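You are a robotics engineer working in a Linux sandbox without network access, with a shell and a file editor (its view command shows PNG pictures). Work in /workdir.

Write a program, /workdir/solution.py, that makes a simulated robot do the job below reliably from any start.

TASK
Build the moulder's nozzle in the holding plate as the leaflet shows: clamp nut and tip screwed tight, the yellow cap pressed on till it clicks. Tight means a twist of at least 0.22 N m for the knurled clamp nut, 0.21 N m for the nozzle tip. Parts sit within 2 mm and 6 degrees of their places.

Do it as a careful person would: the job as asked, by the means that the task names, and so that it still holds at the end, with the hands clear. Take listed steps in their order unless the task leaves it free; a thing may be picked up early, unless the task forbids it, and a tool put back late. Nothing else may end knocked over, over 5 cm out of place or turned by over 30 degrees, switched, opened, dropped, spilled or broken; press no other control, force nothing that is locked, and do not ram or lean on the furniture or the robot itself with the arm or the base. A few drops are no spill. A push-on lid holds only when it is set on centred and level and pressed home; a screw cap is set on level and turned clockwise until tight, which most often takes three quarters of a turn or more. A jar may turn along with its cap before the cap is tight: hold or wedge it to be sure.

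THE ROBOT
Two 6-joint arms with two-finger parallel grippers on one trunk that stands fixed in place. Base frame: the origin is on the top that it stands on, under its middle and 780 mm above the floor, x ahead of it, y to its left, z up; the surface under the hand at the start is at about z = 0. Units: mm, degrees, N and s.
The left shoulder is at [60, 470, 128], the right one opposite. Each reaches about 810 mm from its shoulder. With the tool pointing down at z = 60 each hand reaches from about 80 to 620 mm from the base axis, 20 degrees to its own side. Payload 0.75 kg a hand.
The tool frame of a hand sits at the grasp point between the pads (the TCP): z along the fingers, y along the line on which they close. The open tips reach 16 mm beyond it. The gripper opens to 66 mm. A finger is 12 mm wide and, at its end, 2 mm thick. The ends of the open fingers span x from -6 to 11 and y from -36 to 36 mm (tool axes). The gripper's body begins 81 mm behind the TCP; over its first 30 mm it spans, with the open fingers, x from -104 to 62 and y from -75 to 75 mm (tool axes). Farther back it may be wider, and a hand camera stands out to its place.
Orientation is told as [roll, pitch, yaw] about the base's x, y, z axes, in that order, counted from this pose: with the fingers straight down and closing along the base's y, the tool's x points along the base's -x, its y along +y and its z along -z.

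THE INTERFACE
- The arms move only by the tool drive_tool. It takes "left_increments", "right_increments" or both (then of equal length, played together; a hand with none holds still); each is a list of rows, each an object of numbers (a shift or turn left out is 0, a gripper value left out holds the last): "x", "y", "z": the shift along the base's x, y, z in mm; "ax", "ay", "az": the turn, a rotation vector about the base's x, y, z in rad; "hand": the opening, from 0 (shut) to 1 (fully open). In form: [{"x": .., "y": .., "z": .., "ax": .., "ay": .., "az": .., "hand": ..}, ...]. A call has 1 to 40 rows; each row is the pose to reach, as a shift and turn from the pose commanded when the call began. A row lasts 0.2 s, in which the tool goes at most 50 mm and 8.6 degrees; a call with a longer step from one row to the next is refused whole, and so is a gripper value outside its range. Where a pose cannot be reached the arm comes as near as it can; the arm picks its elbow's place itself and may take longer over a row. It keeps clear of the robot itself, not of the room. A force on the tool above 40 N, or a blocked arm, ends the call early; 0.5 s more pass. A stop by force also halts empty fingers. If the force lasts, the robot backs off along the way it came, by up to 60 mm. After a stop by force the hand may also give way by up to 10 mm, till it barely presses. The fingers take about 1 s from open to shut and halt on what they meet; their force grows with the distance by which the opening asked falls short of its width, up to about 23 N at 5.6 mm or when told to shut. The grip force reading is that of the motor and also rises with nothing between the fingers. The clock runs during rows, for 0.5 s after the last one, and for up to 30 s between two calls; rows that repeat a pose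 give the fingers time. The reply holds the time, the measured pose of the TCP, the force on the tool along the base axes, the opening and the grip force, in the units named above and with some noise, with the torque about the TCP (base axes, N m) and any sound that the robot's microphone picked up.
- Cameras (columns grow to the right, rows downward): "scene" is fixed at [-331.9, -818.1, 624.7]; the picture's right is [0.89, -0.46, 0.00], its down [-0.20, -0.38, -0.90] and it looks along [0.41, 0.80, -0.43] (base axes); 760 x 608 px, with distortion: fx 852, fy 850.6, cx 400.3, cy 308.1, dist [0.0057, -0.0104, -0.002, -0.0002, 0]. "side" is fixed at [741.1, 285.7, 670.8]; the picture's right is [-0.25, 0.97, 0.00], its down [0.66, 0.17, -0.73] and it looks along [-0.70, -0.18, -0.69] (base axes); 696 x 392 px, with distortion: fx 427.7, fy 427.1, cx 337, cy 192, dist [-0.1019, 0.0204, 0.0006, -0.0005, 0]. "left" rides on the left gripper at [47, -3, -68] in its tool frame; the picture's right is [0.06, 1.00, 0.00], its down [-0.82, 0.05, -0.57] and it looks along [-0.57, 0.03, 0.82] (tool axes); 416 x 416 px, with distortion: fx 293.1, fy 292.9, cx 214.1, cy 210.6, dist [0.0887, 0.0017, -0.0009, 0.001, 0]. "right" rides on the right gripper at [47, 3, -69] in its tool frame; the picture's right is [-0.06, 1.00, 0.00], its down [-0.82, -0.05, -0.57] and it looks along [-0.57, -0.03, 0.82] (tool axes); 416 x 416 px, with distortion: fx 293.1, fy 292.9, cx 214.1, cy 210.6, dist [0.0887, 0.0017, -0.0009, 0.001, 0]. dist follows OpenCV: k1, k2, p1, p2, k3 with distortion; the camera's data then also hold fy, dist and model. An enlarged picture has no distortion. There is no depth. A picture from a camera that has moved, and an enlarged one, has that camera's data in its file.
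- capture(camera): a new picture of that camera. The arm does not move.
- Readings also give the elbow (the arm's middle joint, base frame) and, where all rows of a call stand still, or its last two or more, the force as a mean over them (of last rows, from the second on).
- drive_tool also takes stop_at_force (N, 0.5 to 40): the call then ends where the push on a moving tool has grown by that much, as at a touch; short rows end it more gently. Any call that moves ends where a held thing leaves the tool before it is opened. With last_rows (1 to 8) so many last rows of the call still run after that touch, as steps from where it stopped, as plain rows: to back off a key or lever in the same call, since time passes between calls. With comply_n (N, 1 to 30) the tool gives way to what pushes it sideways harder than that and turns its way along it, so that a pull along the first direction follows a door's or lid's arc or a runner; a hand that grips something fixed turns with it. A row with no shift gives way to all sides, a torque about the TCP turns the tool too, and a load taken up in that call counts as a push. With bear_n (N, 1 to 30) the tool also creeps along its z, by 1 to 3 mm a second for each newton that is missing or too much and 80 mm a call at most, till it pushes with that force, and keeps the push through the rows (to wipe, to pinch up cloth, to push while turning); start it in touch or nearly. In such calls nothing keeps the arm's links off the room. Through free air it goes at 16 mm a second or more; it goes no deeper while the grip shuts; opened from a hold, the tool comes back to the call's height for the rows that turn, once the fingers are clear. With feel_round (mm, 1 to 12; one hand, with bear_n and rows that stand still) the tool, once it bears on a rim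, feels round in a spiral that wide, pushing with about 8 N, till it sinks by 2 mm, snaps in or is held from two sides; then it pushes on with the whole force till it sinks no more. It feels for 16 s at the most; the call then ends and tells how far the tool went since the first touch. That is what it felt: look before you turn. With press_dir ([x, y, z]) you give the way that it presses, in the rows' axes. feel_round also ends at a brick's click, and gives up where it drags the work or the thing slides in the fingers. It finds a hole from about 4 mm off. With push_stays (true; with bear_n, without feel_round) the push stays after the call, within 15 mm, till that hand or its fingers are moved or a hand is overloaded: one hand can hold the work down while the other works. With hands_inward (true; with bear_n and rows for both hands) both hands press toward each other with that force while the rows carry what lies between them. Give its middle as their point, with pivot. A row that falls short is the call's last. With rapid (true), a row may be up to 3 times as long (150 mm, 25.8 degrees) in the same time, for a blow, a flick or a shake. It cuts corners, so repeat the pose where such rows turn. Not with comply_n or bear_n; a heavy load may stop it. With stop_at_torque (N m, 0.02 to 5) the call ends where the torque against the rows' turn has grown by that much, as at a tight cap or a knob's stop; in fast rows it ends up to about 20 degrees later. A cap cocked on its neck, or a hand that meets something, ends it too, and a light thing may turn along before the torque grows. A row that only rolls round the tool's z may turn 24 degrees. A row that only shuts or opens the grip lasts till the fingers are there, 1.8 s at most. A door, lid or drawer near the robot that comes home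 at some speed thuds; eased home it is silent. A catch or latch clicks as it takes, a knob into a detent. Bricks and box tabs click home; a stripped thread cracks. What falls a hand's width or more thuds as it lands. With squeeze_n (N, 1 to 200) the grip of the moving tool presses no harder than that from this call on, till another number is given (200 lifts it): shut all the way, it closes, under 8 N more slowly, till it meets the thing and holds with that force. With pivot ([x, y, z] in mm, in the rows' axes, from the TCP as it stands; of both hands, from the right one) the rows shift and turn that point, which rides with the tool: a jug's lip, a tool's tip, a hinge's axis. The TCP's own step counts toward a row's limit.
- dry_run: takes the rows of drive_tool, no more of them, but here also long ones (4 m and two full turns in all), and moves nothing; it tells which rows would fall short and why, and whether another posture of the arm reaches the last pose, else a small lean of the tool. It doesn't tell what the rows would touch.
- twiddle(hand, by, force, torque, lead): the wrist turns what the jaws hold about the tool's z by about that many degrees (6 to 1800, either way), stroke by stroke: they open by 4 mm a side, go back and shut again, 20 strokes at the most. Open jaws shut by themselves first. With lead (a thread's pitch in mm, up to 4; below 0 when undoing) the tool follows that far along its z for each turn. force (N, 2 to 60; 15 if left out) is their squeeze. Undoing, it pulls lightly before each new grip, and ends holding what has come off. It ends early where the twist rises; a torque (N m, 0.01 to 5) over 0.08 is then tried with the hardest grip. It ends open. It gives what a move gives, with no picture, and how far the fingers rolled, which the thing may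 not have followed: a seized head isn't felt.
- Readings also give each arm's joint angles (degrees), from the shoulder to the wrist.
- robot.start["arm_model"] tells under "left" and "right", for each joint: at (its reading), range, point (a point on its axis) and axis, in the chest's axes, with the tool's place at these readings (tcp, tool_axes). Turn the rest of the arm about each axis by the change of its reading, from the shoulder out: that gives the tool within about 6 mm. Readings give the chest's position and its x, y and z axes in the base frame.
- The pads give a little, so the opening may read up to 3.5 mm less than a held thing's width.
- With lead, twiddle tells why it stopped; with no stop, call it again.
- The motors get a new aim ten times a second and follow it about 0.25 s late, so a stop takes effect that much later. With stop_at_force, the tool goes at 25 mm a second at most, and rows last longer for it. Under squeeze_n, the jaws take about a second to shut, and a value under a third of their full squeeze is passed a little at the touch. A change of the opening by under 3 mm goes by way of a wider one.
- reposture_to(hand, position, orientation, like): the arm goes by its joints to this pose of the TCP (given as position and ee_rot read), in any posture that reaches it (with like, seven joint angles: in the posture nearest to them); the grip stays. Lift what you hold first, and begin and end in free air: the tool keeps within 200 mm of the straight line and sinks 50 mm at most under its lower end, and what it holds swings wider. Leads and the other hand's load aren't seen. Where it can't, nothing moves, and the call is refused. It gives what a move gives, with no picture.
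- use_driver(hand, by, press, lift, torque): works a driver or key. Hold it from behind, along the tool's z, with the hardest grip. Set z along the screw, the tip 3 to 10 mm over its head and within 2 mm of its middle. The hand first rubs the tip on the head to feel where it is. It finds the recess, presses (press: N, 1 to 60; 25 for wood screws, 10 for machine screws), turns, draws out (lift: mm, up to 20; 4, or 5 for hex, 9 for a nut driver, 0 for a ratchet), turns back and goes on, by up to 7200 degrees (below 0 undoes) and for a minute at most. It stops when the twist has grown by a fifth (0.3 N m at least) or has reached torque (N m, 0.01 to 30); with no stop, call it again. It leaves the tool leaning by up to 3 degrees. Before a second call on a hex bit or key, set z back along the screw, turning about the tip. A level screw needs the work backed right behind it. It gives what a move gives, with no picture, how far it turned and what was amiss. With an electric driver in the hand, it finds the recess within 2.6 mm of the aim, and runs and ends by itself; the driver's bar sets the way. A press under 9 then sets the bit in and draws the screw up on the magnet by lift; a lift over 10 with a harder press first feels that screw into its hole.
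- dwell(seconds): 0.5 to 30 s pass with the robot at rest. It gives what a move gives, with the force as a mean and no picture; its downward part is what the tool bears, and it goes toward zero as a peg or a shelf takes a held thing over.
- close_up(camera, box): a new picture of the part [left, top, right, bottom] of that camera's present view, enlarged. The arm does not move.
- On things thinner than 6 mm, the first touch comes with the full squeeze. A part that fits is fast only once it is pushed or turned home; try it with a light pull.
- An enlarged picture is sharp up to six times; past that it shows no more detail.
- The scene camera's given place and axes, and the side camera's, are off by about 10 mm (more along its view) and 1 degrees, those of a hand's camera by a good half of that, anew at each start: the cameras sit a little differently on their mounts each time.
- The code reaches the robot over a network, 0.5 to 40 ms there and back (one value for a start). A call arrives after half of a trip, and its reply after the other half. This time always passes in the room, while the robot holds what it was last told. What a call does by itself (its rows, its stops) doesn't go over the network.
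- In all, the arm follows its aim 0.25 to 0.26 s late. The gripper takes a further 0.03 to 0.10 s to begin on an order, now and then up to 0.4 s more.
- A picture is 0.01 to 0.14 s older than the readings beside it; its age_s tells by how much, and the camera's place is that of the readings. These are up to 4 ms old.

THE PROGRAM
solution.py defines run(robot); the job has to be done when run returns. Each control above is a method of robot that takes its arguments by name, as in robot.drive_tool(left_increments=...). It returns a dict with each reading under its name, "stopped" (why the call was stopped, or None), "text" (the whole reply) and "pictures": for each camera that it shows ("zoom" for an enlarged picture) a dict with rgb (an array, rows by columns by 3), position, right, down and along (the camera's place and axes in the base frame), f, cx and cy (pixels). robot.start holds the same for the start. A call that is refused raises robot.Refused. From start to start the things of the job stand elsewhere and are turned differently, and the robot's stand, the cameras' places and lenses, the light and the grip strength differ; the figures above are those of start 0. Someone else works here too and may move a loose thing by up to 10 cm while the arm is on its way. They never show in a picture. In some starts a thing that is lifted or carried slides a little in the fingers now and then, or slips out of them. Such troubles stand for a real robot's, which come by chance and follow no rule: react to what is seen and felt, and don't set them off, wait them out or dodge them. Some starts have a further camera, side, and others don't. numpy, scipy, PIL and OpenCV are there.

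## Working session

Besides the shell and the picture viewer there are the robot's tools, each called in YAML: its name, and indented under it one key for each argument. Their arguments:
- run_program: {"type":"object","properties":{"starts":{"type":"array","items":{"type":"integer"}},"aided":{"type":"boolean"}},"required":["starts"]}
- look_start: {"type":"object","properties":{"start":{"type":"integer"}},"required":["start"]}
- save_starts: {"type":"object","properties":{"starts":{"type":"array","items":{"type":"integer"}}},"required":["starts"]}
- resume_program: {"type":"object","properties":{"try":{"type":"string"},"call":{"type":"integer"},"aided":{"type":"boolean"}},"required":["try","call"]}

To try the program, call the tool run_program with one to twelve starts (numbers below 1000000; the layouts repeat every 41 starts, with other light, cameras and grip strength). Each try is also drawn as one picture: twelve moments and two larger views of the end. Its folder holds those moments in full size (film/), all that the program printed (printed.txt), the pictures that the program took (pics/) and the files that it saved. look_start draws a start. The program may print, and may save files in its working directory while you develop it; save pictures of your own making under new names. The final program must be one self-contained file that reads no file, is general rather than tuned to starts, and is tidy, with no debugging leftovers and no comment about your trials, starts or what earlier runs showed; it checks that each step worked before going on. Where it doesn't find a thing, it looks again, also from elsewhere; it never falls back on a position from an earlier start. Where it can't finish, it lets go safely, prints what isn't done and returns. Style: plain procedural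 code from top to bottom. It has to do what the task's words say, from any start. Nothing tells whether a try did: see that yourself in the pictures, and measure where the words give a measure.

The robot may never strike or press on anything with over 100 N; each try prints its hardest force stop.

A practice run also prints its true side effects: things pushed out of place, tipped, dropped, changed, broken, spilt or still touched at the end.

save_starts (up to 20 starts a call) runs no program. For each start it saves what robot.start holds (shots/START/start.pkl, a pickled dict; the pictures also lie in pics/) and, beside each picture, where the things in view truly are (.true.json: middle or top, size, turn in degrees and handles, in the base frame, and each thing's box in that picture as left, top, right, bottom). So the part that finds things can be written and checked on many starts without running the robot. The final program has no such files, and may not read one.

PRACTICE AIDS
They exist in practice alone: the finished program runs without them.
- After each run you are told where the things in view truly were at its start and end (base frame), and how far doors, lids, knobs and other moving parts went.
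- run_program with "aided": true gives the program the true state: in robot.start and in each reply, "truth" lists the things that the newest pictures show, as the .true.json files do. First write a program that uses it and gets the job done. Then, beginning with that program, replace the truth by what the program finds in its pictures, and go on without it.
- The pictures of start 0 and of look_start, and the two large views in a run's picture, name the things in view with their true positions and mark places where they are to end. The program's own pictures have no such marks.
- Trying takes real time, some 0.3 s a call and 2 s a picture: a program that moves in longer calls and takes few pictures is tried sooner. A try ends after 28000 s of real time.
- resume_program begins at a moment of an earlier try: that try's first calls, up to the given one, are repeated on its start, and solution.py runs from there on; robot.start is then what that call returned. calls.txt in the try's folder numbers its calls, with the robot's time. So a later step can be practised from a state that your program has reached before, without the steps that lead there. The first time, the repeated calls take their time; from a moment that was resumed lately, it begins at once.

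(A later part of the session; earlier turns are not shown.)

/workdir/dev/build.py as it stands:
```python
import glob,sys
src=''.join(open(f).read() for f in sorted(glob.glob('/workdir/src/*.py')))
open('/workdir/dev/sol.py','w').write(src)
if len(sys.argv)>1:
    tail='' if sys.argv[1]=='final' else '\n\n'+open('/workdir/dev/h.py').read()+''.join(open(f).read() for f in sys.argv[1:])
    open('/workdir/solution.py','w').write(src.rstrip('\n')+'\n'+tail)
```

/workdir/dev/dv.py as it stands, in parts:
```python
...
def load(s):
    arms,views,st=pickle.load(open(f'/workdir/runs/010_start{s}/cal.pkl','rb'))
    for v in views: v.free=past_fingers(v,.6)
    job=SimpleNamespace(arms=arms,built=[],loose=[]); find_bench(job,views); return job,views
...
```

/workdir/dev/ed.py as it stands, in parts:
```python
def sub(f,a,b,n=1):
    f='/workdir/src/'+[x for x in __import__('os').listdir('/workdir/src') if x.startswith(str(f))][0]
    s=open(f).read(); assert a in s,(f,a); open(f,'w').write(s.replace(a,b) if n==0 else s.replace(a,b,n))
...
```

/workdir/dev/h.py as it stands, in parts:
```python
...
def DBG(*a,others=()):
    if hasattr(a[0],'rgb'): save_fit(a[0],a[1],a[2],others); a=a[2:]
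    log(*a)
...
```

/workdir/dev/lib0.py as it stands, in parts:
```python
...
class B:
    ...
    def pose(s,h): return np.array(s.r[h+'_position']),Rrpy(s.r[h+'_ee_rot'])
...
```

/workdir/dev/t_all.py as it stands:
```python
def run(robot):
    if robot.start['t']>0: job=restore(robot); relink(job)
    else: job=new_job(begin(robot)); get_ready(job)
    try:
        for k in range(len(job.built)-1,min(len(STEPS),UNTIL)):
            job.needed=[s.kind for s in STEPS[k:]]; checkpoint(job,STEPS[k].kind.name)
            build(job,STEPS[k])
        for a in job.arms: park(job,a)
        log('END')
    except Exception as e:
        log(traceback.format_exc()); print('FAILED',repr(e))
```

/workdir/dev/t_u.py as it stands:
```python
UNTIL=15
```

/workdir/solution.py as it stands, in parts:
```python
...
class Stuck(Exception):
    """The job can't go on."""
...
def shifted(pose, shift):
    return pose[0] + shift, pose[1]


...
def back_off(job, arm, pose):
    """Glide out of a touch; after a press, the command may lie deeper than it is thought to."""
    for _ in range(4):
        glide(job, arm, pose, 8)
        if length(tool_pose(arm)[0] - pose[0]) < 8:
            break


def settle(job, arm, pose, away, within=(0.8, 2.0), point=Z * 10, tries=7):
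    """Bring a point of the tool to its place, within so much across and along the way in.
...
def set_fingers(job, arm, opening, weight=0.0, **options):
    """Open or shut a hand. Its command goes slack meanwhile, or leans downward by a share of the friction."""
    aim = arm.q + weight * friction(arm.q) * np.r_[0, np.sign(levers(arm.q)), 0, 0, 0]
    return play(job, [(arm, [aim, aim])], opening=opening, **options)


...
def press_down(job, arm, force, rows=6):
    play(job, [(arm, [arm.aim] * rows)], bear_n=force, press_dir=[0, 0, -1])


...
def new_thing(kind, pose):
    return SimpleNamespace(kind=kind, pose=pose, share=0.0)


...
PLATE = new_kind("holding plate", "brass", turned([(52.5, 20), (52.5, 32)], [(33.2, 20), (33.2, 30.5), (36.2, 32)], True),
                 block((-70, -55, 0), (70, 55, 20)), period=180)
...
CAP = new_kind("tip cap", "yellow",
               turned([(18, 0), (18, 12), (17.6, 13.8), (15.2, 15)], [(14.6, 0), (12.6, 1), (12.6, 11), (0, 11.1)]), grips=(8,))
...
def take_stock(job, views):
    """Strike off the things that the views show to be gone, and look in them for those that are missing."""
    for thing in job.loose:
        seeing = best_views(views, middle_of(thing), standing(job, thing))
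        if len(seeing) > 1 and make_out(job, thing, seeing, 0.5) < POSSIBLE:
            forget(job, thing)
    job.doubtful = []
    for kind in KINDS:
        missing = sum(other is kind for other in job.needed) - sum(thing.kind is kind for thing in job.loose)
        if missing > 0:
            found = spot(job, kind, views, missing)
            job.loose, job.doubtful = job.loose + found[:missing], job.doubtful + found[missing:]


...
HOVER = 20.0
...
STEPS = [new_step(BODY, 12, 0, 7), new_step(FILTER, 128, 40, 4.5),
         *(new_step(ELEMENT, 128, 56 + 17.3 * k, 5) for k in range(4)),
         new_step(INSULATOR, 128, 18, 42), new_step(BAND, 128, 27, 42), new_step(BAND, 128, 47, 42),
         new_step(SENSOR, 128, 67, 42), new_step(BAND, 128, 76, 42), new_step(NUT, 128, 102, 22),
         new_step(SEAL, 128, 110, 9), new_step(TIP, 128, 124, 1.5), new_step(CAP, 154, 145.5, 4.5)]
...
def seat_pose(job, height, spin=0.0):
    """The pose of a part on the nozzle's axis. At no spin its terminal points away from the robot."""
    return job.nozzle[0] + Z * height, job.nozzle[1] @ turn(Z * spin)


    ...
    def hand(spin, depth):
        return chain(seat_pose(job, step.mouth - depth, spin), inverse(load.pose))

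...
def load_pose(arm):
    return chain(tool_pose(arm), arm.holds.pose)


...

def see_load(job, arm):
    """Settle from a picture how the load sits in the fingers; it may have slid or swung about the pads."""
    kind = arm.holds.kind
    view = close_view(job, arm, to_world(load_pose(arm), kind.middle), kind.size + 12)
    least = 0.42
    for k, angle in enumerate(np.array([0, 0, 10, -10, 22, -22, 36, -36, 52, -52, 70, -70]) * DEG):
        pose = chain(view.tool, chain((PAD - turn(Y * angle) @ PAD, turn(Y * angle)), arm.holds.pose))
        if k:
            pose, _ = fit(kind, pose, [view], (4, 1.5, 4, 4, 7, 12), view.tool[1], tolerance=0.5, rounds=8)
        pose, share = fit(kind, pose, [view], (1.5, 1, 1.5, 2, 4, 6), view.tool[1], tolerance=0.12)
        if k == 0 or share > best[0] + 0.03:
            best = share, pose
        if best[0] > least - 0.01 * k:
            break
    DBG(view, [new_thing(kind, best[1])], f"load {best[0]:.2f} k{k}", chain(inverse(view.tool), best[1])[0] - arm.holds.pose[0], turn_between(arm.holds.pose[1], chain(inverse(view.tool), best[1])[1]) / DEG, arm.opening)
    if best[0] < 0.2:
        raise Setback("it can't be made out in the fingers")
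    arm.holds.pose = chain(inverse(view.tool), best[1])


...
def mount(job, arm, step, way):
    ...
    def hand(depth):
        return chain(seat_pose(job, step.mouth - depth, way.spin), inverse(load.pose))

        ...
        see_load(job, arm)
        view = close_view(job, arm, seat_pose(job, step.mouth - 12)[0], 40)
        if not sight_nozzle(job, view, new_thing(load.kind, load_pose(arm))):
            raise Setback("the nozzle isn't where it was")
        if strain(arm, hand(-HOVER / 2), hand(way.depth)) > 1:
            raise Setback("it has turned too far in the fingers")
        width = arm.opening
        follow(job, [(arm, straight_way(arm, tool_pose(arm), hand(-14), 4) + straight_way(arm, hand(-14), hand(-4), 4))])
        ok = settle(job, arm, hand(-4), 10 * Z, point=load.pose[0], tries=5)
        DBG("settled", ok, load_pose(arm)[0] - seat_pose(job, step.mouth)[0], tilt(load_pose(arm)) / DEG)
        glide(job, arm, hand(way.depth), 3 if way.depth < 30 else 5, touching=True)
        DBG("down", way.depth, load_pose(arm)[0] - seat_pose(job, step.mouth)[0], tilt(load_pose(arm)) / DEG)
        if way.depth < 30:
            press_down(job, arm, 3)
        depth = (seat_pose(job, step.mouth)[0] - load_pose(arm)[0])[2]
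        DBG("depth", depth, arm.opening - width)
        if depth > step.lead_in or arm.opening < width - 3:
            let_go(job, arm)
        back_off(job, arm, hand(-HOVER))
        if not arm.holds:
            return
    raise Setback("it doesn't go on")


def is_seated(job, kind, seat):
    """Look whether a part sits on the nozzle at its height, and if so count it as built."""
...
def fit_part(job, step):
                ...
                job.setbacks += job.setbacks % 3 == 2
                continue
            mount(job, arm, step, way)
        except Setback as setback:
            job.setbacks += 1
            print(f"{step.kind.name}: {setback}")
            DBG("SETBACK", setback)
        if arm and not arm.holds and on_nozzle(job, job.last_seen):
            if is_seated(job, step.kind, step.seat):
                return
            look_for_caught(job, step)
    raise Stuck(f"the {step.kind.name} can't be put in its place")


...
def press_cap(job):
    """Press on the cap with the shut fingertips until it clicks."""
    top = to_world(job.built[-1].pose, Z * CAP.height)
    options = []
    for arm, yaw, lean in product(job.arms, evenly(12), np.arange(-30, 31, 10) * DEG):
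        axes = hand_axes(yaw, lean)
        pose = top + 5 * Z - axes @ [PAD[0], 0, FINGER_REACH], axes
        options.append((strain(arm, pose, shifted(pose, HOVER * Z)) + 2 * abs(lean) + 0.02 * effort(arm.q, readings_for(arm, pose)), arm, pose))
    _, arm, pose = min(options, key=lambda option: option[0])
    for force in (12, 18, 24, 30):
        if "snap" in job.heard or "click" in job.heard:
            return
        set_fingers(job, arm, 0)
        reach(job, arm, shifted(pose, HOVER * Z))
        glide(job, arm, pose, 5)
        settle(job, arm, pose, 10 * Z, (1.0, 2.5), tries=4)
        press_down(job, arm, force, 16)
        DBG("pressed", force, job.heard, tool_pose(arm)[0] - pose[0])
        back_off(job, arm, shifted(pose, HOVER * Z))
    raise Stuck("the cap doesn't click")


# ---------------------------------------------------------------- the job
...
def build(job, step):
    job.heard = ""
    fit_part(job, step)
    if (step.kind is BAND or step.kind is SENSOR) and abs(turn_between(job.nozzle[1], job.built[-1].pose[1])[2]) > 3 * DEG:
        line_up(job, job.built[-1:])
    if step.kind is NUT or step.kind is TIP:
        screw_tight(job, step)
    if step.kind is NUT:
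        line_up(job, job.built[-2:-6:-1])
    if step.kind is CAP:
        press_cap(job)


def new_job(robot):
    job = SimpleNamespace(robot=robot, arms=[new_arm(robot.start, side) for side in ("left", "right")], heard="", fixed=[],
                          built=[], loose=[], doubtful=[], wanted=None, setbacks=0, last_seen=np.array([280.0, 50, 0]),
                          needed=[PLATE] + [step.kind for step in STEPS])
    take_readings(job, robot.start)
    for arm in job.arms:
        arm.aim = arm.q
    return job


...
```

```bash
cd /workdir && cat src/20_pictures.py src/25_fitting.py src/30_calibration.py src/40_finding.py
```

```text
# ---------------------------------------------------------------- pictures


def camera_pose(picture):
    u, _, v = np.linalg.svd(np.array([picture["right"], picture["down"], picture["along"]]).T)
    return np.array(picture["position"]), u @ v


def new_view(arm, picture):
    rgb = np.ascontiguousarray(picture["rgb"], np.uint8)
    f, cx, cy = picture["f"], picture["cx"], picture["cy"]
    if "dist" in picture:
        lens = np.array([[f, 0, cx], [0, picture["fy"], cy], [0, 0, 1]])
        maps = cv2.initUndistortRectifyMap(lens, np.array(picture["dist"], float), None,
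                                           np.array([[f, 0, cx], [0, f, cy], [0, 0, 1]]), rgb.shape[1::-1], cv2.CV_32F)
        rgb = cv2.remap(rgb, *maps, cv2.INTER_CUBIC, borderMode=cv2.BORDER_REPLICATE)
    view = SimpleNamespace(arm=arm, q=arm.q, opening=arm.opening, rgb=rgb, f=f, centre=np.array([cx, cy]), distances=None)
    place_view(view)
    view.free = past_fingers(view, 0.6)
    return view


def place_view(view):
    view.tool = arm_pose(view.arm, view.q + joint_error(view.arm.errors, view.q))
    view.pose = chain(view.tool, view.arm.mount)


def wide_view(job, arm):
    return new_view(arm, job.robot.capture(camera=arm.side)["pictures"][arm.side])


def close_view(job, arm, point, radius):
    """An enlarged picture of what lies within radius of a point."""
    lens = arm.lens
    size = min(lens["rgb"].shape[:2])
    local = to_local(chain(tool_pose(arm), arm.mount), point)
    depth = max(local[2], 10.0)
    half = np.clip(lens["f"] * radius * length(local) / depth ** 2, size / 12, size / 2)
    middle = np.clip(local[:2] / depth * lens["f"] + [lens["cx"], lens["cy"]], half, size - half)
    box = np.r_[middle - half, middle + half].round().astype(int).tolist()
    return new_view(arm, job.robot.close_up(camera=arm.side, box=box)["pictures"]["zoom"])


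def project(view, points):
    local = to_local(view.pose, points)
    return local[..., :2] / np.maximum(local[..., 2:], 1.0) * view.f + view.centre


def sight_lines(view, pixels):
    """Unit directions, in the camera's axes, of the lines of sight through pixels."""
    flat = (pixels - view.centre) / view.f
    return unit(np.concatenate([flat, np.ones_like(flat[..., :1])], -1))


def sample(image, pixels):
    """The image's values at pixels (any shape by 2), between pixels too."""
    flat = pixels.reshape(-1, 2).astype(np.float32)
    grid = np.concatenate([flat, np.zeros((256 - len(flat) % 256, 2), np.float32)]).reshape(-1, 256, 2)
    values = cv2.remap(image, grid, None, cv2.INTER_LINEAR, borderMode=cv2.BORDER_REPLICATE)
    return values.reshape(-1, *image.shape[2:])[:len(flat)].reshape(pixels.shape[:-1] + image.shape[2:])


def in_frame(view, pixels, margin=5):
    return np.all((pixels > margin) & (pixels < np.array(view.rgb.shape[1::-1]) - 1 - margin), -1)


# ---------------------------------------------------------------- fitting drawings to pictures

DIRECTIONS = 12


def past(view, clouds):
    """A mask of the pixels that are left free by convex things, each given as a cloud of points."""
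    mask = np.ones(view.rgb.shape[:2], np.uint8)
    for cloud in clouds:
        corners = project(view, cloud[to_local(view.pose, cloud)[:, 2] > 4])
        if len(corners):
            cv2.fillPoly(mask, [cv2.convexHull(corners.astype(np.int32))], 0)
    return mask


def past_fingers(view, margin):
    return past(view, to_world(view.tool, finger_points(view.opening, np.array([-margin, 18, 55, 85]), margin)))


def edge_distances(view):
    """For each direction, how far every pixel is from an edge that runs that way, in quarter pixels."""
    if view.distances is None:
        smooth = cv2.GaussianBlur(np.sqrt(view.rgb.astype(np.float32) + 10), (0, 0), 0.7 if view.f < 400 else 1.3)
        dx, dy = (cv2.Sobel(smooth, cv2.CV_32F, *order) * 100 for order in ((1, 0), (0, 1)))
        channel = (dx ** 2 + dy ** 2).argmax(-1)[..., None]
        dx, dy = (np.take_along_axis(d, channel, -1)[..., 0] for d in (dx, dy))
        grain = np.percentile(np.hypot(dx, dy), 35) + 3
        edges = cv2.Canny(dx.astype(np.int16), dy.astype(np.int16), 2.5 * grain, 4 * grain, L2gradient=True) > 0
        runs = np.arctan2(dx, -dy)
        maps = [cv2.distanceTransform(np.uint8(~(edges & (abs(wrap(runs - angle, np.pi)) < 17 * DEG))), cv2.DIST_L2, 5)
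                for angle in evenly(DIRECTIONS) / 2]
        view.distances = np.uint8(np.minimum(maps, 63) * 4)
    return view.distances


def in_sight(view, points, things):
    """Which points lie in the picture and are hidden neither by the fingers nor by the things."""
    pixels = project(view, points)
    seen = in_frame(view, pixels) & (sample(view.free, pixels) > 0)
    lines = unit(view.pose[0] - points)
    for thing in things:
        near = seen & (length(np.cross(middle_of(thing) - points, lines)) < thing.kind.size)
        if near.any():
            steps = np.r_[np.arange(0.8, 25, 1.5), np.arange(26, 150, 6)] if thing.kind.colour else np.arange(12, 200, 16)
            rays = to_local(thing.pose, points[near])[:, None] + (lines[near] @ thing.pose[1])[:, None] * steps[:, None]
            seen[near] = depth_in(thing.kind.pieces, rays).max(1) < 0.08
    return seen


def seen_edges(view, kind, pose, others):
    """The points of a thing's edges that a view shows, in the thing's frame, and their directions in the picture."""
    edges = outline(kind, to_local(pose, view.pose[0]))
    edges = edges[in_sight(view, to_world(pose, edges[:, :3]), [new_thing(kind, pose), *others])]
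    run = project(view, to_world(pose, edges[:, :3] + 0.1 * edges[:, 3:])) - project(view, to_world(pose, edges[:, :3]))
    return edges[:, :3], np.round(heading(run.T) / np.pi * DIRECTIONS).astype(int) % DIRECTIONS


def edge_shares(kind, places, turns, views, others, tolerance):
    """For poses close to the first, the share of a drawing that lies on edges of the right direction in the views."""
    total, count = np.zeros(len(places)), 0
    for view in views:
        points, directions = seen_edges(view, kind, (places[0], turns[0]), others)
        if len(points):
            points = points @ turns.transpose(0, 2, 1) + places[:, None]
            pixel = length(points[0].mean(0) - view.pose[0]) / view.f
            worth = 1 / (1 + (np.arange(256, dtype=np.float32) / 4 / max(tolerance / pixel, 1.0)) ** 2)
            at = np.clip(project(view, points) + 0.5, 0, len(view.rgb) - 1).astype(np.int32)
            total += worth[edge_distances(view)[directions, at[..., 1], at[..., 0]]].sum(1)
            count += len(directions)
    return total / max(count, 30)


def fit(kind, pose, views, spread, axes=np.eye(3), others=(), tolerance=0.15, crowd=300, rounds=14):
    """The pose near a given one at which a drawing best matches the views, and the share of it that does.

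    spread tells how far it may shift along and turn about the given axes, in mm and degrees."""
    spread = np.array(spread) * [1, 1, 1, DEG, DEG, DEG]
    mean, scatter = np.zeros(6), np.eye(6)
    for k, leeway in enumerate(np.geomspace(max(0.3 * spread[:3].max(), tolerance), tolerance / 2, rounds)):
        trials = np.r_[[mean], CHANCE.multivariate_normal(mean, scatter, crowd * (3 if k == 0 else 1))]
        turns = Rotation.from_rotvec((trials * spread)[:, 3:] @ axes.T).as_matrix() @ pose[1]
        places = to_world(pose, kind.middle) + (trials * spread)[:, :3] @ axes.T - turns @ kind.middle
        shares = edge_shares(kind, places, turns, views, others, max(leeway, tolerance))
        order = np.argsort(0.002 * (trials ** 2).sum(1) - shares)[:crowd // 10]
        steps = trials[order] - mean
        mean, scatter = trials[order].mean(0), 0.8 * steps.T @ steps / len(steps) + 0.1 * scatter
    return (places[order[0]], turns[order[0]]), shares[order[0]]


# ---------------------------------------------------------------- self-calibration

MAT_TOP = 8.0
MAP_CORNER, MAP_SHAPE = np.array([-60.0, -440.0]), (560, 1060)


def map_points(level):
    """The points of the bench map, one to a millimetre, at a height."""
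    cells = np.indices(MAP_SHAPE).transpose(1, 2, 0) + MAP_CORNER
    return np.dstack([cells, np.broadcast_to(level, MAP_SHAPE)]).astype(np.float32)


def top_view(view, points):
    """The view as seen from straight above, and where it shows the bench."""
    pixels = project(view, points).astype(np.float32)
    near = length(points - view.pose[0]) < 1.6 * view.pose[0][2]
    shown = cv2.remap(past_fingers(view, 3.0), pixels, None, cv2.INTER_NEAREST) > 0
    return cv2.remap(view.rgb, pixels, None, cv2.INTER_CUBIC), shown & near & in_frame(view, pixels)


def is_blue(rgb):
    r, g, b = np.moveaxis(rgb.astype(np.float32), -1, 0)
    return (b > 1.35 * r + 6) & (b > 1.08 * g)


def landmarks(view, points):
    rgb, shown = top_view(view, points)
    grey = cv2.cvtColor(rgb, cv2.COLOR_RGB2GRAY)
    sift = cv2.SIFT_create(contrastThreshold=0.02, enable_precise_upscale=True)
    found = sift.detect(grey, cv2.erode(shown.astype(np.uint8), np.ones((13, 13))))
    found = [cv2.KeyPoint(*at, size, 0) for at, size in {(k.pt, k.size) for k in found if k.size < 16}]
    if len(found) < 8:
        return None
    found, looks = sift.compute(grey, found)
    at = np.array([k.pt for k in found])
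    places = np.c_[at[:, ::-1] + MAP_CORNER, np.full(len(at), MAT_TOP)]
    on_mat = sample(cv2.blur(is_blue(rgb).astype(np.float32), (15, 15)), at) > 0.4
    return SimpleNamespace(places=places, looks=looks, on_mat=on_mat, lines=sight_lines(view, project(view, places)))


def shared_landmarks(views, gate):
    """Rows of: two views, a landmark's line of sight in each, and whether it seems printed on a mat."""
    points = map_points(MAT_TOP)
    marks = [landmarks(view, points) for view in views]
    rows = [np.zeros((0, 9))]
    for (i, a), (j, b) in combinations([(i, m) for i, m in enumerate(marks) if m], 2):
        unlike = np.where(cdist(a.places, b.places) < gate, cdist(a.looks, b.looks), 400.0)
        best = unlike.argmin(1)
        first, second = np.sort(unlike, 1)[:, :2].T
        sure = np.flatnonzero((first < 0.75 * second) & (first < 220) & (unlike.argmin(0)[best] == np.arange(len(best))))
        if len(sure) >= 5:
            sure = sure[np.linspace(0, len(sure) - 1, min(len(sure), 50)).astype(int)]
            rows.append(np.c_[np.tile([i, j], (len(sure), 1)), a.lines[sure], b.lines[best[sure]], a.on_mat[sure]])
    return np.concatenate(rows)


def landmark_gaps(views, shared):
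    """By how much the two lines of sight to each landmark miss each other, in space and at the mats' height."""
    places, axes = (np.array([view.pose[k] for view in views]) for k in (0, 1))
    i, j = shared[:, :2].T.astype(int)
    a, b = np.einsum("nij,nj->ni", axes[i], shared[:, 2:5]), np.einsum("nij,nj->ni", axes[j], shared[:, 5:8])
    flat = places[i] + a * (MAT_TOP - places[i, 2:]) / a[:, 2:] - places[j] - b * (MAT_TOP - places[j, 2:]) / b[:, 2:]
    base = places[j] - places[i]
    return np.sum(flat * unit(np.cross(base, a + b)), 1), flat[:, :2]


def fingertips_seen(arm, views):
    """Where an arm's camera sees the point midway between the open fingertips, in its own frame."""
    corners = finger_points(FULL_OPENING, np.array([0, 14.0])).reshape(2, 4, 2, 3)
    edges = [along(a, b, 0.7) for near, _, far, _ in corners for a, b in (near, far, (near[0], far[0]))]
    fingers = SimpleNamespace(edges=np.concatenate(edges), pieces=[], middle=FINGER_REACH * Z, size=0)
    own = [SimpleNamespace(**{**vars(view), "pose": arm.mount, "free": view.free | 1}) for view in views if view.arm is arm]
    pose, _ = max((fit(fingers, (0 * Z, np.eye(3)), own, (1.5, 1, 2.5, 0, 0, 0.4), tolerance=0.3, crowd=100) for _ in range(3)),
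                  key=lambda entry: entry[1])
    return to_local(arm.mount, to_world(pose, fingers.middle))


def calibrate(job, views):
    """Find the joints' errors and the cameras' mounts from landmarks that several views share, and from the fingertips."""
    spread = np.tile(np.r_[np.array([1.5, 2, 2, 3, 2, 2, 2, 2]) * DEG, 3.5, 3.5, 9, np.full(3, 0.5 * DEG)], 2)

    def adopt(guess):
        for arm, values in zip(job.arms, (guess * spread).reshape(2, -1)):
            arm.errors = values[:8]
            arm.mount = chain(arm.given_mount, (values[8:11], turn(values[11:])))
        for view in views:
            place_view(view)

    def misfit(guess):
        adopt(guess)
        spatial, flat = landmark_gaps(views, shared)
        tip_gaps = [20 * (to_local(arm.mount, FINGER_REACH * Z) - seen) for arm, seen in zip(job.arms, tips)]
        return np.concatenate([spatial * weight * ~printed, (flat * (weight * printed)[:, None]).ravel(), guess, *tip_gaps])

    guess, tips = np.zeros(len(spread)), []
    adopt(guess)
    for gate, scales in ((110, (20, 10, 5, 2.5)), (30, (2, 1, 0.7, 0.6))):
        shared = shared_landmarks(views, gate)
        for scale in scales:
            if scale == 0.7:
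                tips = [fingertips_seen(arm, views) for arm in job.arms]
            spatial, flat = landmark_gaps(views, shared)
            printed = (shared[:, 8] > 0) & (length(flat) < 3 * scale)
            weight = 1 / np.hypot(scale, np.where(printed, length(flat), spatial))
            guess = least_squares(misfit, guess, max_nfev=4).x
            adopt(guess)
    DBG("calibrated", printed.sum(), np.median(length(flat[printed])))
    return printed.sum() > 100 and np.median(length(flat[printed])) < 1.5


# ---------------------------------------------------------------- finding things

CELL = 3.0
POSSIBLE, LIKELY, SURE = 0.12, 0.25, 0.33
MAT_COLOUR = np.array([0.58, 0.77, 1.04])
# Bounds on log(red / green), log(blue / green) and log(green), with the colours balanced on the mats.
COLOURS = {
    "steel": [((-0.11, -0.09, -1.6), (0.07, 0.15, 9)), ((-0.11, -0.09, -0.6), (0.07, 0.15, 9))],
    "black": [((-0.14, -0.09, -9), (0.07, 0.18, -0.25))],
    "white": [((-0.08, -0.13, -0.3), (0.08, 0.08, 9)), ((-0.08, -0.13, 0.2), (0.08, -0.01, 9))],
    "brass": [((0.08, -1.1, -9), (0.33, -0.38, 9)), ((0.08, -0.85, -9), (0.3, -0.42, 9))],
    "yellow": [((0.05, -9, -9), (0.4, -0.7, 9)), ((0.05, -9, -9), (0.4, -0.88, 9))],
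    "green": [((-9, -9, -9), (-0.3, -0.12, 9))],
    "copper": [((0.25, -0.4, -9), (9, 0.1, 9)), ((0.35, -0.9, -9), (9, 0.1, 9))],
}


def find_bench(job, views):
    """Find the two blue mats, lay out the furniture by them, and balance each camera's colours on them."""
    points, votes = map_points(MAT_TOP), np.zeros(MAP_SHAPE, np.float32)
    for view in views:
        rgb, shown = top_view(view, points)
        votes += shown * (is_blue(rgb) - 0.5)
    corner = np.array([-20, -304, 4])
    pattern = depth_in(MATS.pieces, np.indices((258, 608, 1)).transpose(1, 2, 3, 0)[:, :, 0] + corner) > 0
    at = cv2.minMaxLoc(cv2.matchTemplate(np.sign(votes), np.float32(pattern - 0.5), cv2.TM_CCORR))[3]
    guess = np.r_[MAP_CORNER + at[::-1] - corner[:2], 0], np.eye(3)
    pose, share = fit(MATS, guess, views, (3, 3, 0, 0, 0, 1), tolerance=0.6, crowd=100, rounds=8)
    job.mats = new_thing(MATS, pose)
    job.fixed = [new_thing(FURNITURE, pose), new_thing(LEAFLET, chain(pose, (219 * X, turn(Y * 29.7 * DEG)))),
                 new_thing(TRUNK, (0 * Z, np.eye(3))), new_thing(MAST, (80 * Z, turn(-Y * 22 * DEG)))]
    for arm in job.arms:
        job.fixed.append(new_thing(ARM_BASE, (arm.shoulder * [1, 1, 0], np.eye(3))))
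        blue = np.concatenate([view.rgb[is_blue(view.rgb)] for view in views if view.arm is arm])
        arm.balance = MAT_COLOUR / (np.median(blue, 0) + 3)
    return share > 0.3


def standing(job, *without):
    """All that is known to stand on the bench."""
    return [thing for thing in job.fixed + job.built + job.loose if all(thing is not other for other in without)]


def ground(job, points):
    """The height of the bench or the mat under points."""
    return MAT_TOP * (depth_in(MATS.pieces, to_local(job.mats.pose, points) * [1, 1, 0] + 4 * Z) > 0)


def colour_mask(view, colour):
    """From 0 to 1 for each pixel: how well it has a colour."""
    r, g, b = np.moveaxis(np.log((cv2.GaussianBlur(view.rgb, (0, 0), 0.8) + 3.0) * view.arm.balance), -1, 0)
    hues = np.dstack([r - g, b - g, g])
    return np.mean([np.all((hues > low) & (hues < high), -1) for low, high in COLOURS[colour]], 0).astype(np.float32)


def colour_volume(views, colour, top, others):
    """For each cell of the space over the bench, the share of views in which it has a colour that no other thing explains."""
    total = np.zeros((int(top / CELL), int(MAP_SHAPE[0] / CELL), int(MAP_SHAPE[1] / CELL), 2), np.float32)
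    for view in views:
        steep = -sight_lines(view, np.indices(view.rgb.shape[:2]).T) @ view.pose[1][2]
        mask = colour_mask(view, colour)
        unexplained = past(view, [to_world(thing.pose, piece.edges[:, :3]) for thing in others for piece in thing.kind.pieces])
        weight = np.float32(past_fingers(view, 2.0) * np.clip(steep - 0.5, 0, 1) * np.maximum(unexplained, 0.5 - 0.46 * (mask > 0)))
        layers = np.dstack([mask * weight, weight])
        lens = np.array([[view.f, 0, view.centre[0]], [0, view.f, view.centre[1]], [0, 0, 1]]) @ view.pose[1].T
        for k in range(min(len(total), int(view.pose[0][2] / CELL) - 10)):
            warp = lens @ np.c_[CELL * Y, CELL * X, np.r_[MAP_CORNER, k * CELL] - view.pose[0]]
            total[k] += cv2.warpPerspective(layers, warp, total.shape[2:0:-1], flags=cv2.INTER_LINEAR | cv2.WARP_INVERSE_MAP)
    return np.ascontiguousarray(np.moveaxis((total[..., 0] + 0.08) / (total[..., 1] + 0.3), 0, -1))


def likely_poses(kind, views, others, count):
    """Rough poses at which a kind of thing would fill a patch of its colour, the best first."""
    volume = colour_volume(views, kind.colour, 2 * kind.size + 30 if kind is not PLATE else 50, others)
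    origin = np.r_[MAP_CORNER, 0]
    blurred = cv2.blur(volume, (int(min(kind.size, 30) / CELL * 3),) * 2)
    cells = np.argwhere((volume > 0.4) & (volume > blurred + 0.1))
    cells = cells[(gaps(others, cells * CELL + origin) > 1) & (cells[:, 1] * CELL + origin[1] < 570)]
    if not len(cells):
        return []

    def worth(places, turns):
        points = np.r_[kind.core, kind.halo] @ turns.transpose(0, 2, 1) + places[:, None]
        at = np.clip((points - origin) / CELL + 0.5, 0, np.array(volume.shape) - 1).astype(np.int32)
        values, split = volume[at[..., 0], at[..., 1], at[..., 2]], len(kind.core)
        foot = points[:, :split, 2].min(1) - kind.core[:, 2].min()
        return values[:, :split].mean(1) - 0.8 * values[:, split:].mean(1) - np.interp(foot, (-20, -1, 9, 35, 90), (0.6, 0, 0, 0.2, 1))

    odds = (volume - blurred)[tuple(cells.T)].astype(float) ** 3
    seeds = CHANCE.choice(cells, 12000, p=odds / odds.sum()) * CELL + origin
    tilts = CHANCE.choice([0, 0, 0, 20, 40, 70, 90, 90, 110, 180], len(seeds)) * DEG * (kind is not PLATE)
    turns = Rotation.from_euler("zxz", np.c_[CHANCE.uniform(0, 7, len(seeds)), tilts, CHANCE.uniform(0, 7, len(seeds))]).as_matrix()
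    places = seeds - np.einsum("nij,nj->ni", turns, CHANCE.choice(kind.core, len(seeds)))
    scores, found = worth(places, turns), []
    middles = places + turns @ kind.middle
    for _ in range(3 * count):
        best = scores.argmax()
        middle, axes = middles[best], turns[best]
        for scale in np.geomspace(1, 0.25, 8):
            steps = np.r_[np.zeros((1, 6)), CHANCE.normal(0, scale, (200, 6))]
            tried = Rotation.from_rotvec(steps[:, 3:] * 0.2 * (Z if kind is PLATE else 1)).as_matrix() @ axes
            values = worth(middle + 4 * steps[:, :3] - tried @ kind.middle, tried)
            middle, axes = middle + 4 * steps[values.argmax(), :3], tried[values.argmax()]
        scores[np.minimum(length(middles - middle), length(middles - middles[best])) < 15] = -9
        found.append((values.max(), middle, axes))
    kept = []
    for value, middle, axes in sorted(found, key=lambda entry: -entry[0]):
        if value > 0.1 and all(length(middle - middle_of(other)) > 14 for other in kept):
            kept.append(new_thing(kind, (middle - axes @ kind.middle, axes)))
    return kept[:count]


def best_views(views, point, others, count=4):
    seeing = [view for view in views if in_sight(view, point + 6 * np.r_[np.eye(3), -np.eye(3)], others).sum() >= 4]
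    return sorted(seeing, key=lambda view: length(view.pose[0] - point) / view.f)[:count]


def colour_share(thing, views, others):
    points = to_world(thing.pose, thing.kind.core)
    values = [sample(colour_mask(view, thing.kind.colour), project(view, points))[in_sight(view, points, others)] for view in views]
    return np.concatenate([[0.0], *values]).mean()


def likeness(job, thing, views, tolerance):
    """How much better a thing matches the views where it is than just beside, less what speaks against it."""
    others = standing(job, thing)
    places = thing.pose[0] + np.r_[[0 * Z], around(4, 0, evenly(12)), around(7, 0, evenly(12))]
    shares = edge_shares(thing.kind, places, np.array([thing.pose[1]] * len(places)), views, others, tolerance)
    points = to_world(thing.pose, thing.kind.edges[:, :3])
    sunk = ground(job, points).min() - points[:, 2].min()
    overlap = np.mean(gaps(others, to_world(thing.pose, thing.kind.core)) < -2)
    doubt = 0.03 * max(sunk - 3.5, 0) + 0.6 * max(overlap - 0.1, 0)
    return (shares[0] - shares[1:].mean()) * min(1.0, colour_share(thing, views, others) + 0.4) - doubt


def make_out(job, thing, views, tolerance):
    """Settle how a roughly placed thing stands or lies. Tells how well it then matches the views."""
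    kind, rough, others = thing.kind, thing.pose[1], standing(job, thing)

    def take_best(attitudes, shift, keep):
        tried = [fit(kind, turned_to(thing, axes), views, (shift,) * 3 + (3, 3, 3), others=others, tolerance=0.5 + shift / 4,
                     crowd=60, rounds=2) for axes in attitudes]
        sway = min(6, 150 / kind.size)
        tried = [fit(kind, pose, views, (1.2, 1.2, 1.5, sway, sway, sway if kind.period else 0), pose[1], others, tolerance, 120, 9)
                 for pose, _ in sorted(tried, key=lambda entry: -entry[1])[:keep]]
        thing.pose = max(tried, key=lambda entry: entry[1])[0]

    directions = [Z] if kind is PLATE else [rough[:, 2], -rough[:, 2], Z]
    if kind.size < 40:
        directions += [-Z, *around(0.34, 0.94, evenly(5)), *around(1, 0, evenly(12 if kind is TIP else 9))]
    take_best([swing(rough[:, 2], direction) @ rough for direction in directions
               if direction[2] >= 0 or kind.name in ONE_WAY_UP], 2.5 + kind.size / 30, 3)
    if kind is CAP:
        take_best([thing.pose[1], upended(thing)[1]], 0.7, 2)
    if kind.period:
        take_best([thing.pose[1] @ turn(Z * spin) for spin in np.arange(0, kind.period - 0.1, 12 * DEG)], 0.7, 2)
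    return likeness(job, thing, views, tolerance)


def spot(job, kind, views, count=1):
    """Things of a kind that the views show and that aren't known yet, the surest first."""
    found, others = [], standing(job)
    for thing in likely_poses(kind, views, others, count + 5):
        seeing = best_views(views, middle_of(thing), others)
        rivals = [other for other in found if length(middle_of(other) - middle_of(thing)) < 1.3 * kind.radius]
        if seeing and all(other.share < SURE for other in rivals) and sum(other.share > SURE for other in found) < count:
            thing.share = make_out(job, thing, seeing, 0.5) - 0.08 / len(seeing)
            found = sorted(found + [thing], key=lambda other: -other.share)
    return [thing for k, thing in enumerate(found) if thing.share > POSSIBLE
            and all(length(middle_of(other) - middle_of(thing)) > kind.size for other in found[:k])]
```

```bash
cd /workdir/dev && cat ed.py && cat > x.py <<'EOF'
from ed import *
sub('70','''        ok = settle(job, arm, hand(-4), 10 * Z, point=load.pose[0], tries=5)
        DBG("settled", ok, load_pose''','''        settle(job, arm, hand(-4), 10 * Z, point=load.pose[0], tries=5)
        DBG("settled", load_pose''')
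sub('70','''        DBG("depth", depth, arm.opening - width)
''','''        DBG("depth", depth, arm.opening - width, job.heard)
        for force in (10, 16, 22):
            if load.kind is CAP and depth > step.lead_in and not clicked(job):
                press_down(job, arm, force, 10)
                DBG("pressed", force, job.heard, (seat_pose(job, step.mouth)[0] - load_pose(arm)[0])[2])
''')
sub('70','''def see_load(job, arm):''','''def clicked(job):
    return "snap" in job.heard or "click" in job.heard


def see_load(job, arm):''')
sub('70','''            if is_seated(job, step.kind, step.seat):
                return
''','''            if is_seated(job, step.kind, step.seat):
                return
            if step.kind is CAP and clicked(job):
                return job.built.append(new_thing(CAP, seat_pose(job, step.seat)))
''')
sub('80','''        if "snap" in job.heard or "click" in job.heard:
            return
        set_fingers(job, arm, 0)''','''        set_fingers(job, arm, 0)''')
sub('80','''        back_off(job, arm, shifted(pose, HOVER * Z))
    raise Stuck("the cap doesn't click")''','''        back_off(job, arm, shifted(pose, HOVER * Z))
        if clicked(job):
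            return
    raise Stuck("the cap doesn't click")''')
sub('80','''    if step.kind is CAP:
        press_cap(job)''','''    if step.kind is CAP and not clicked(job):
        press_cap(job)''')
sub('55','''        missing = sum(other is kind for other in job.needed) - sum(thing.kind is kind for thing in job.loose)
''','''        missing = max(sum(step.kind is kind for step in STEPS), 1) - sum(thing.kind is kind for thing in job.built + job.loose)
''')
sub('80''','''last_seen=np.array([280.0, 50, 0]),
                          needed=[PLATE] + [step.kind for step in STEPS])''','''last_seen=np.array([280.0, 50, 0]))''') if 0 else None
EOF
python3 - <<'EOF'
import re
s=open('/workdir/dev/x.py').read()
s=s[:s.index("sub('80''',")]
s+='''sub('80',"""last_seen=np.array([280.0, 50, 0]),
                          needed=[PLATE] + [step.kind for step in STEPS])""","""last_seen=np.array([280.0, 50, 0]))""")
'''
open('/workdir/dev/x.py','w').write(s)
EOF
python3 x.py; sed -i 's/job.needed=\[s.kind for s in STEPS\[k:\]\]; //' t_all.py; sed -i '/job.needed=/d' h.py; cd ..; python3 dev/build.py dev/t_all.py dev/t_u.py; python3 -m pyflakes solution.py 2>&1 | head; grep -n needed solution.py; python3 -c "import solution"
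```

```text
def sub(f,a,b,n=1):
    f='/workdir/src/'+[x for x in __import__('os').listdir('/workdir/src') if x.startswith(str(f))][0]
    s=open(f).read(); assert a in s,(f,a); open(f,'w').write(s.replace(a,b) if n==0 else s.replace(a,b,n))
def func(f,name,new):
    import re
    f='/workdir/src/'+[x for x in __import__('os').listdir('/workdir/src') if x.startswith(str(f))][0]
    s=open(f).read(); a=s.index(f'def {name}('); b=s.index('\n\n\n',a)
    open(f,'w').write(s[:a]+new.strip('\n')+s[b:] if new.strip() else s[:a]+s[b+3:])
python3.13: No module named pyflakes
964:        needed = [min(20, at_ends[0] + 7 * effort(arm.q, q), at_ends[1] + 7 * effort(q, last)) for q in way]
965:        if all(np.all(room(way[k::3]) > needed[k::3]) for k in range(3)):
```

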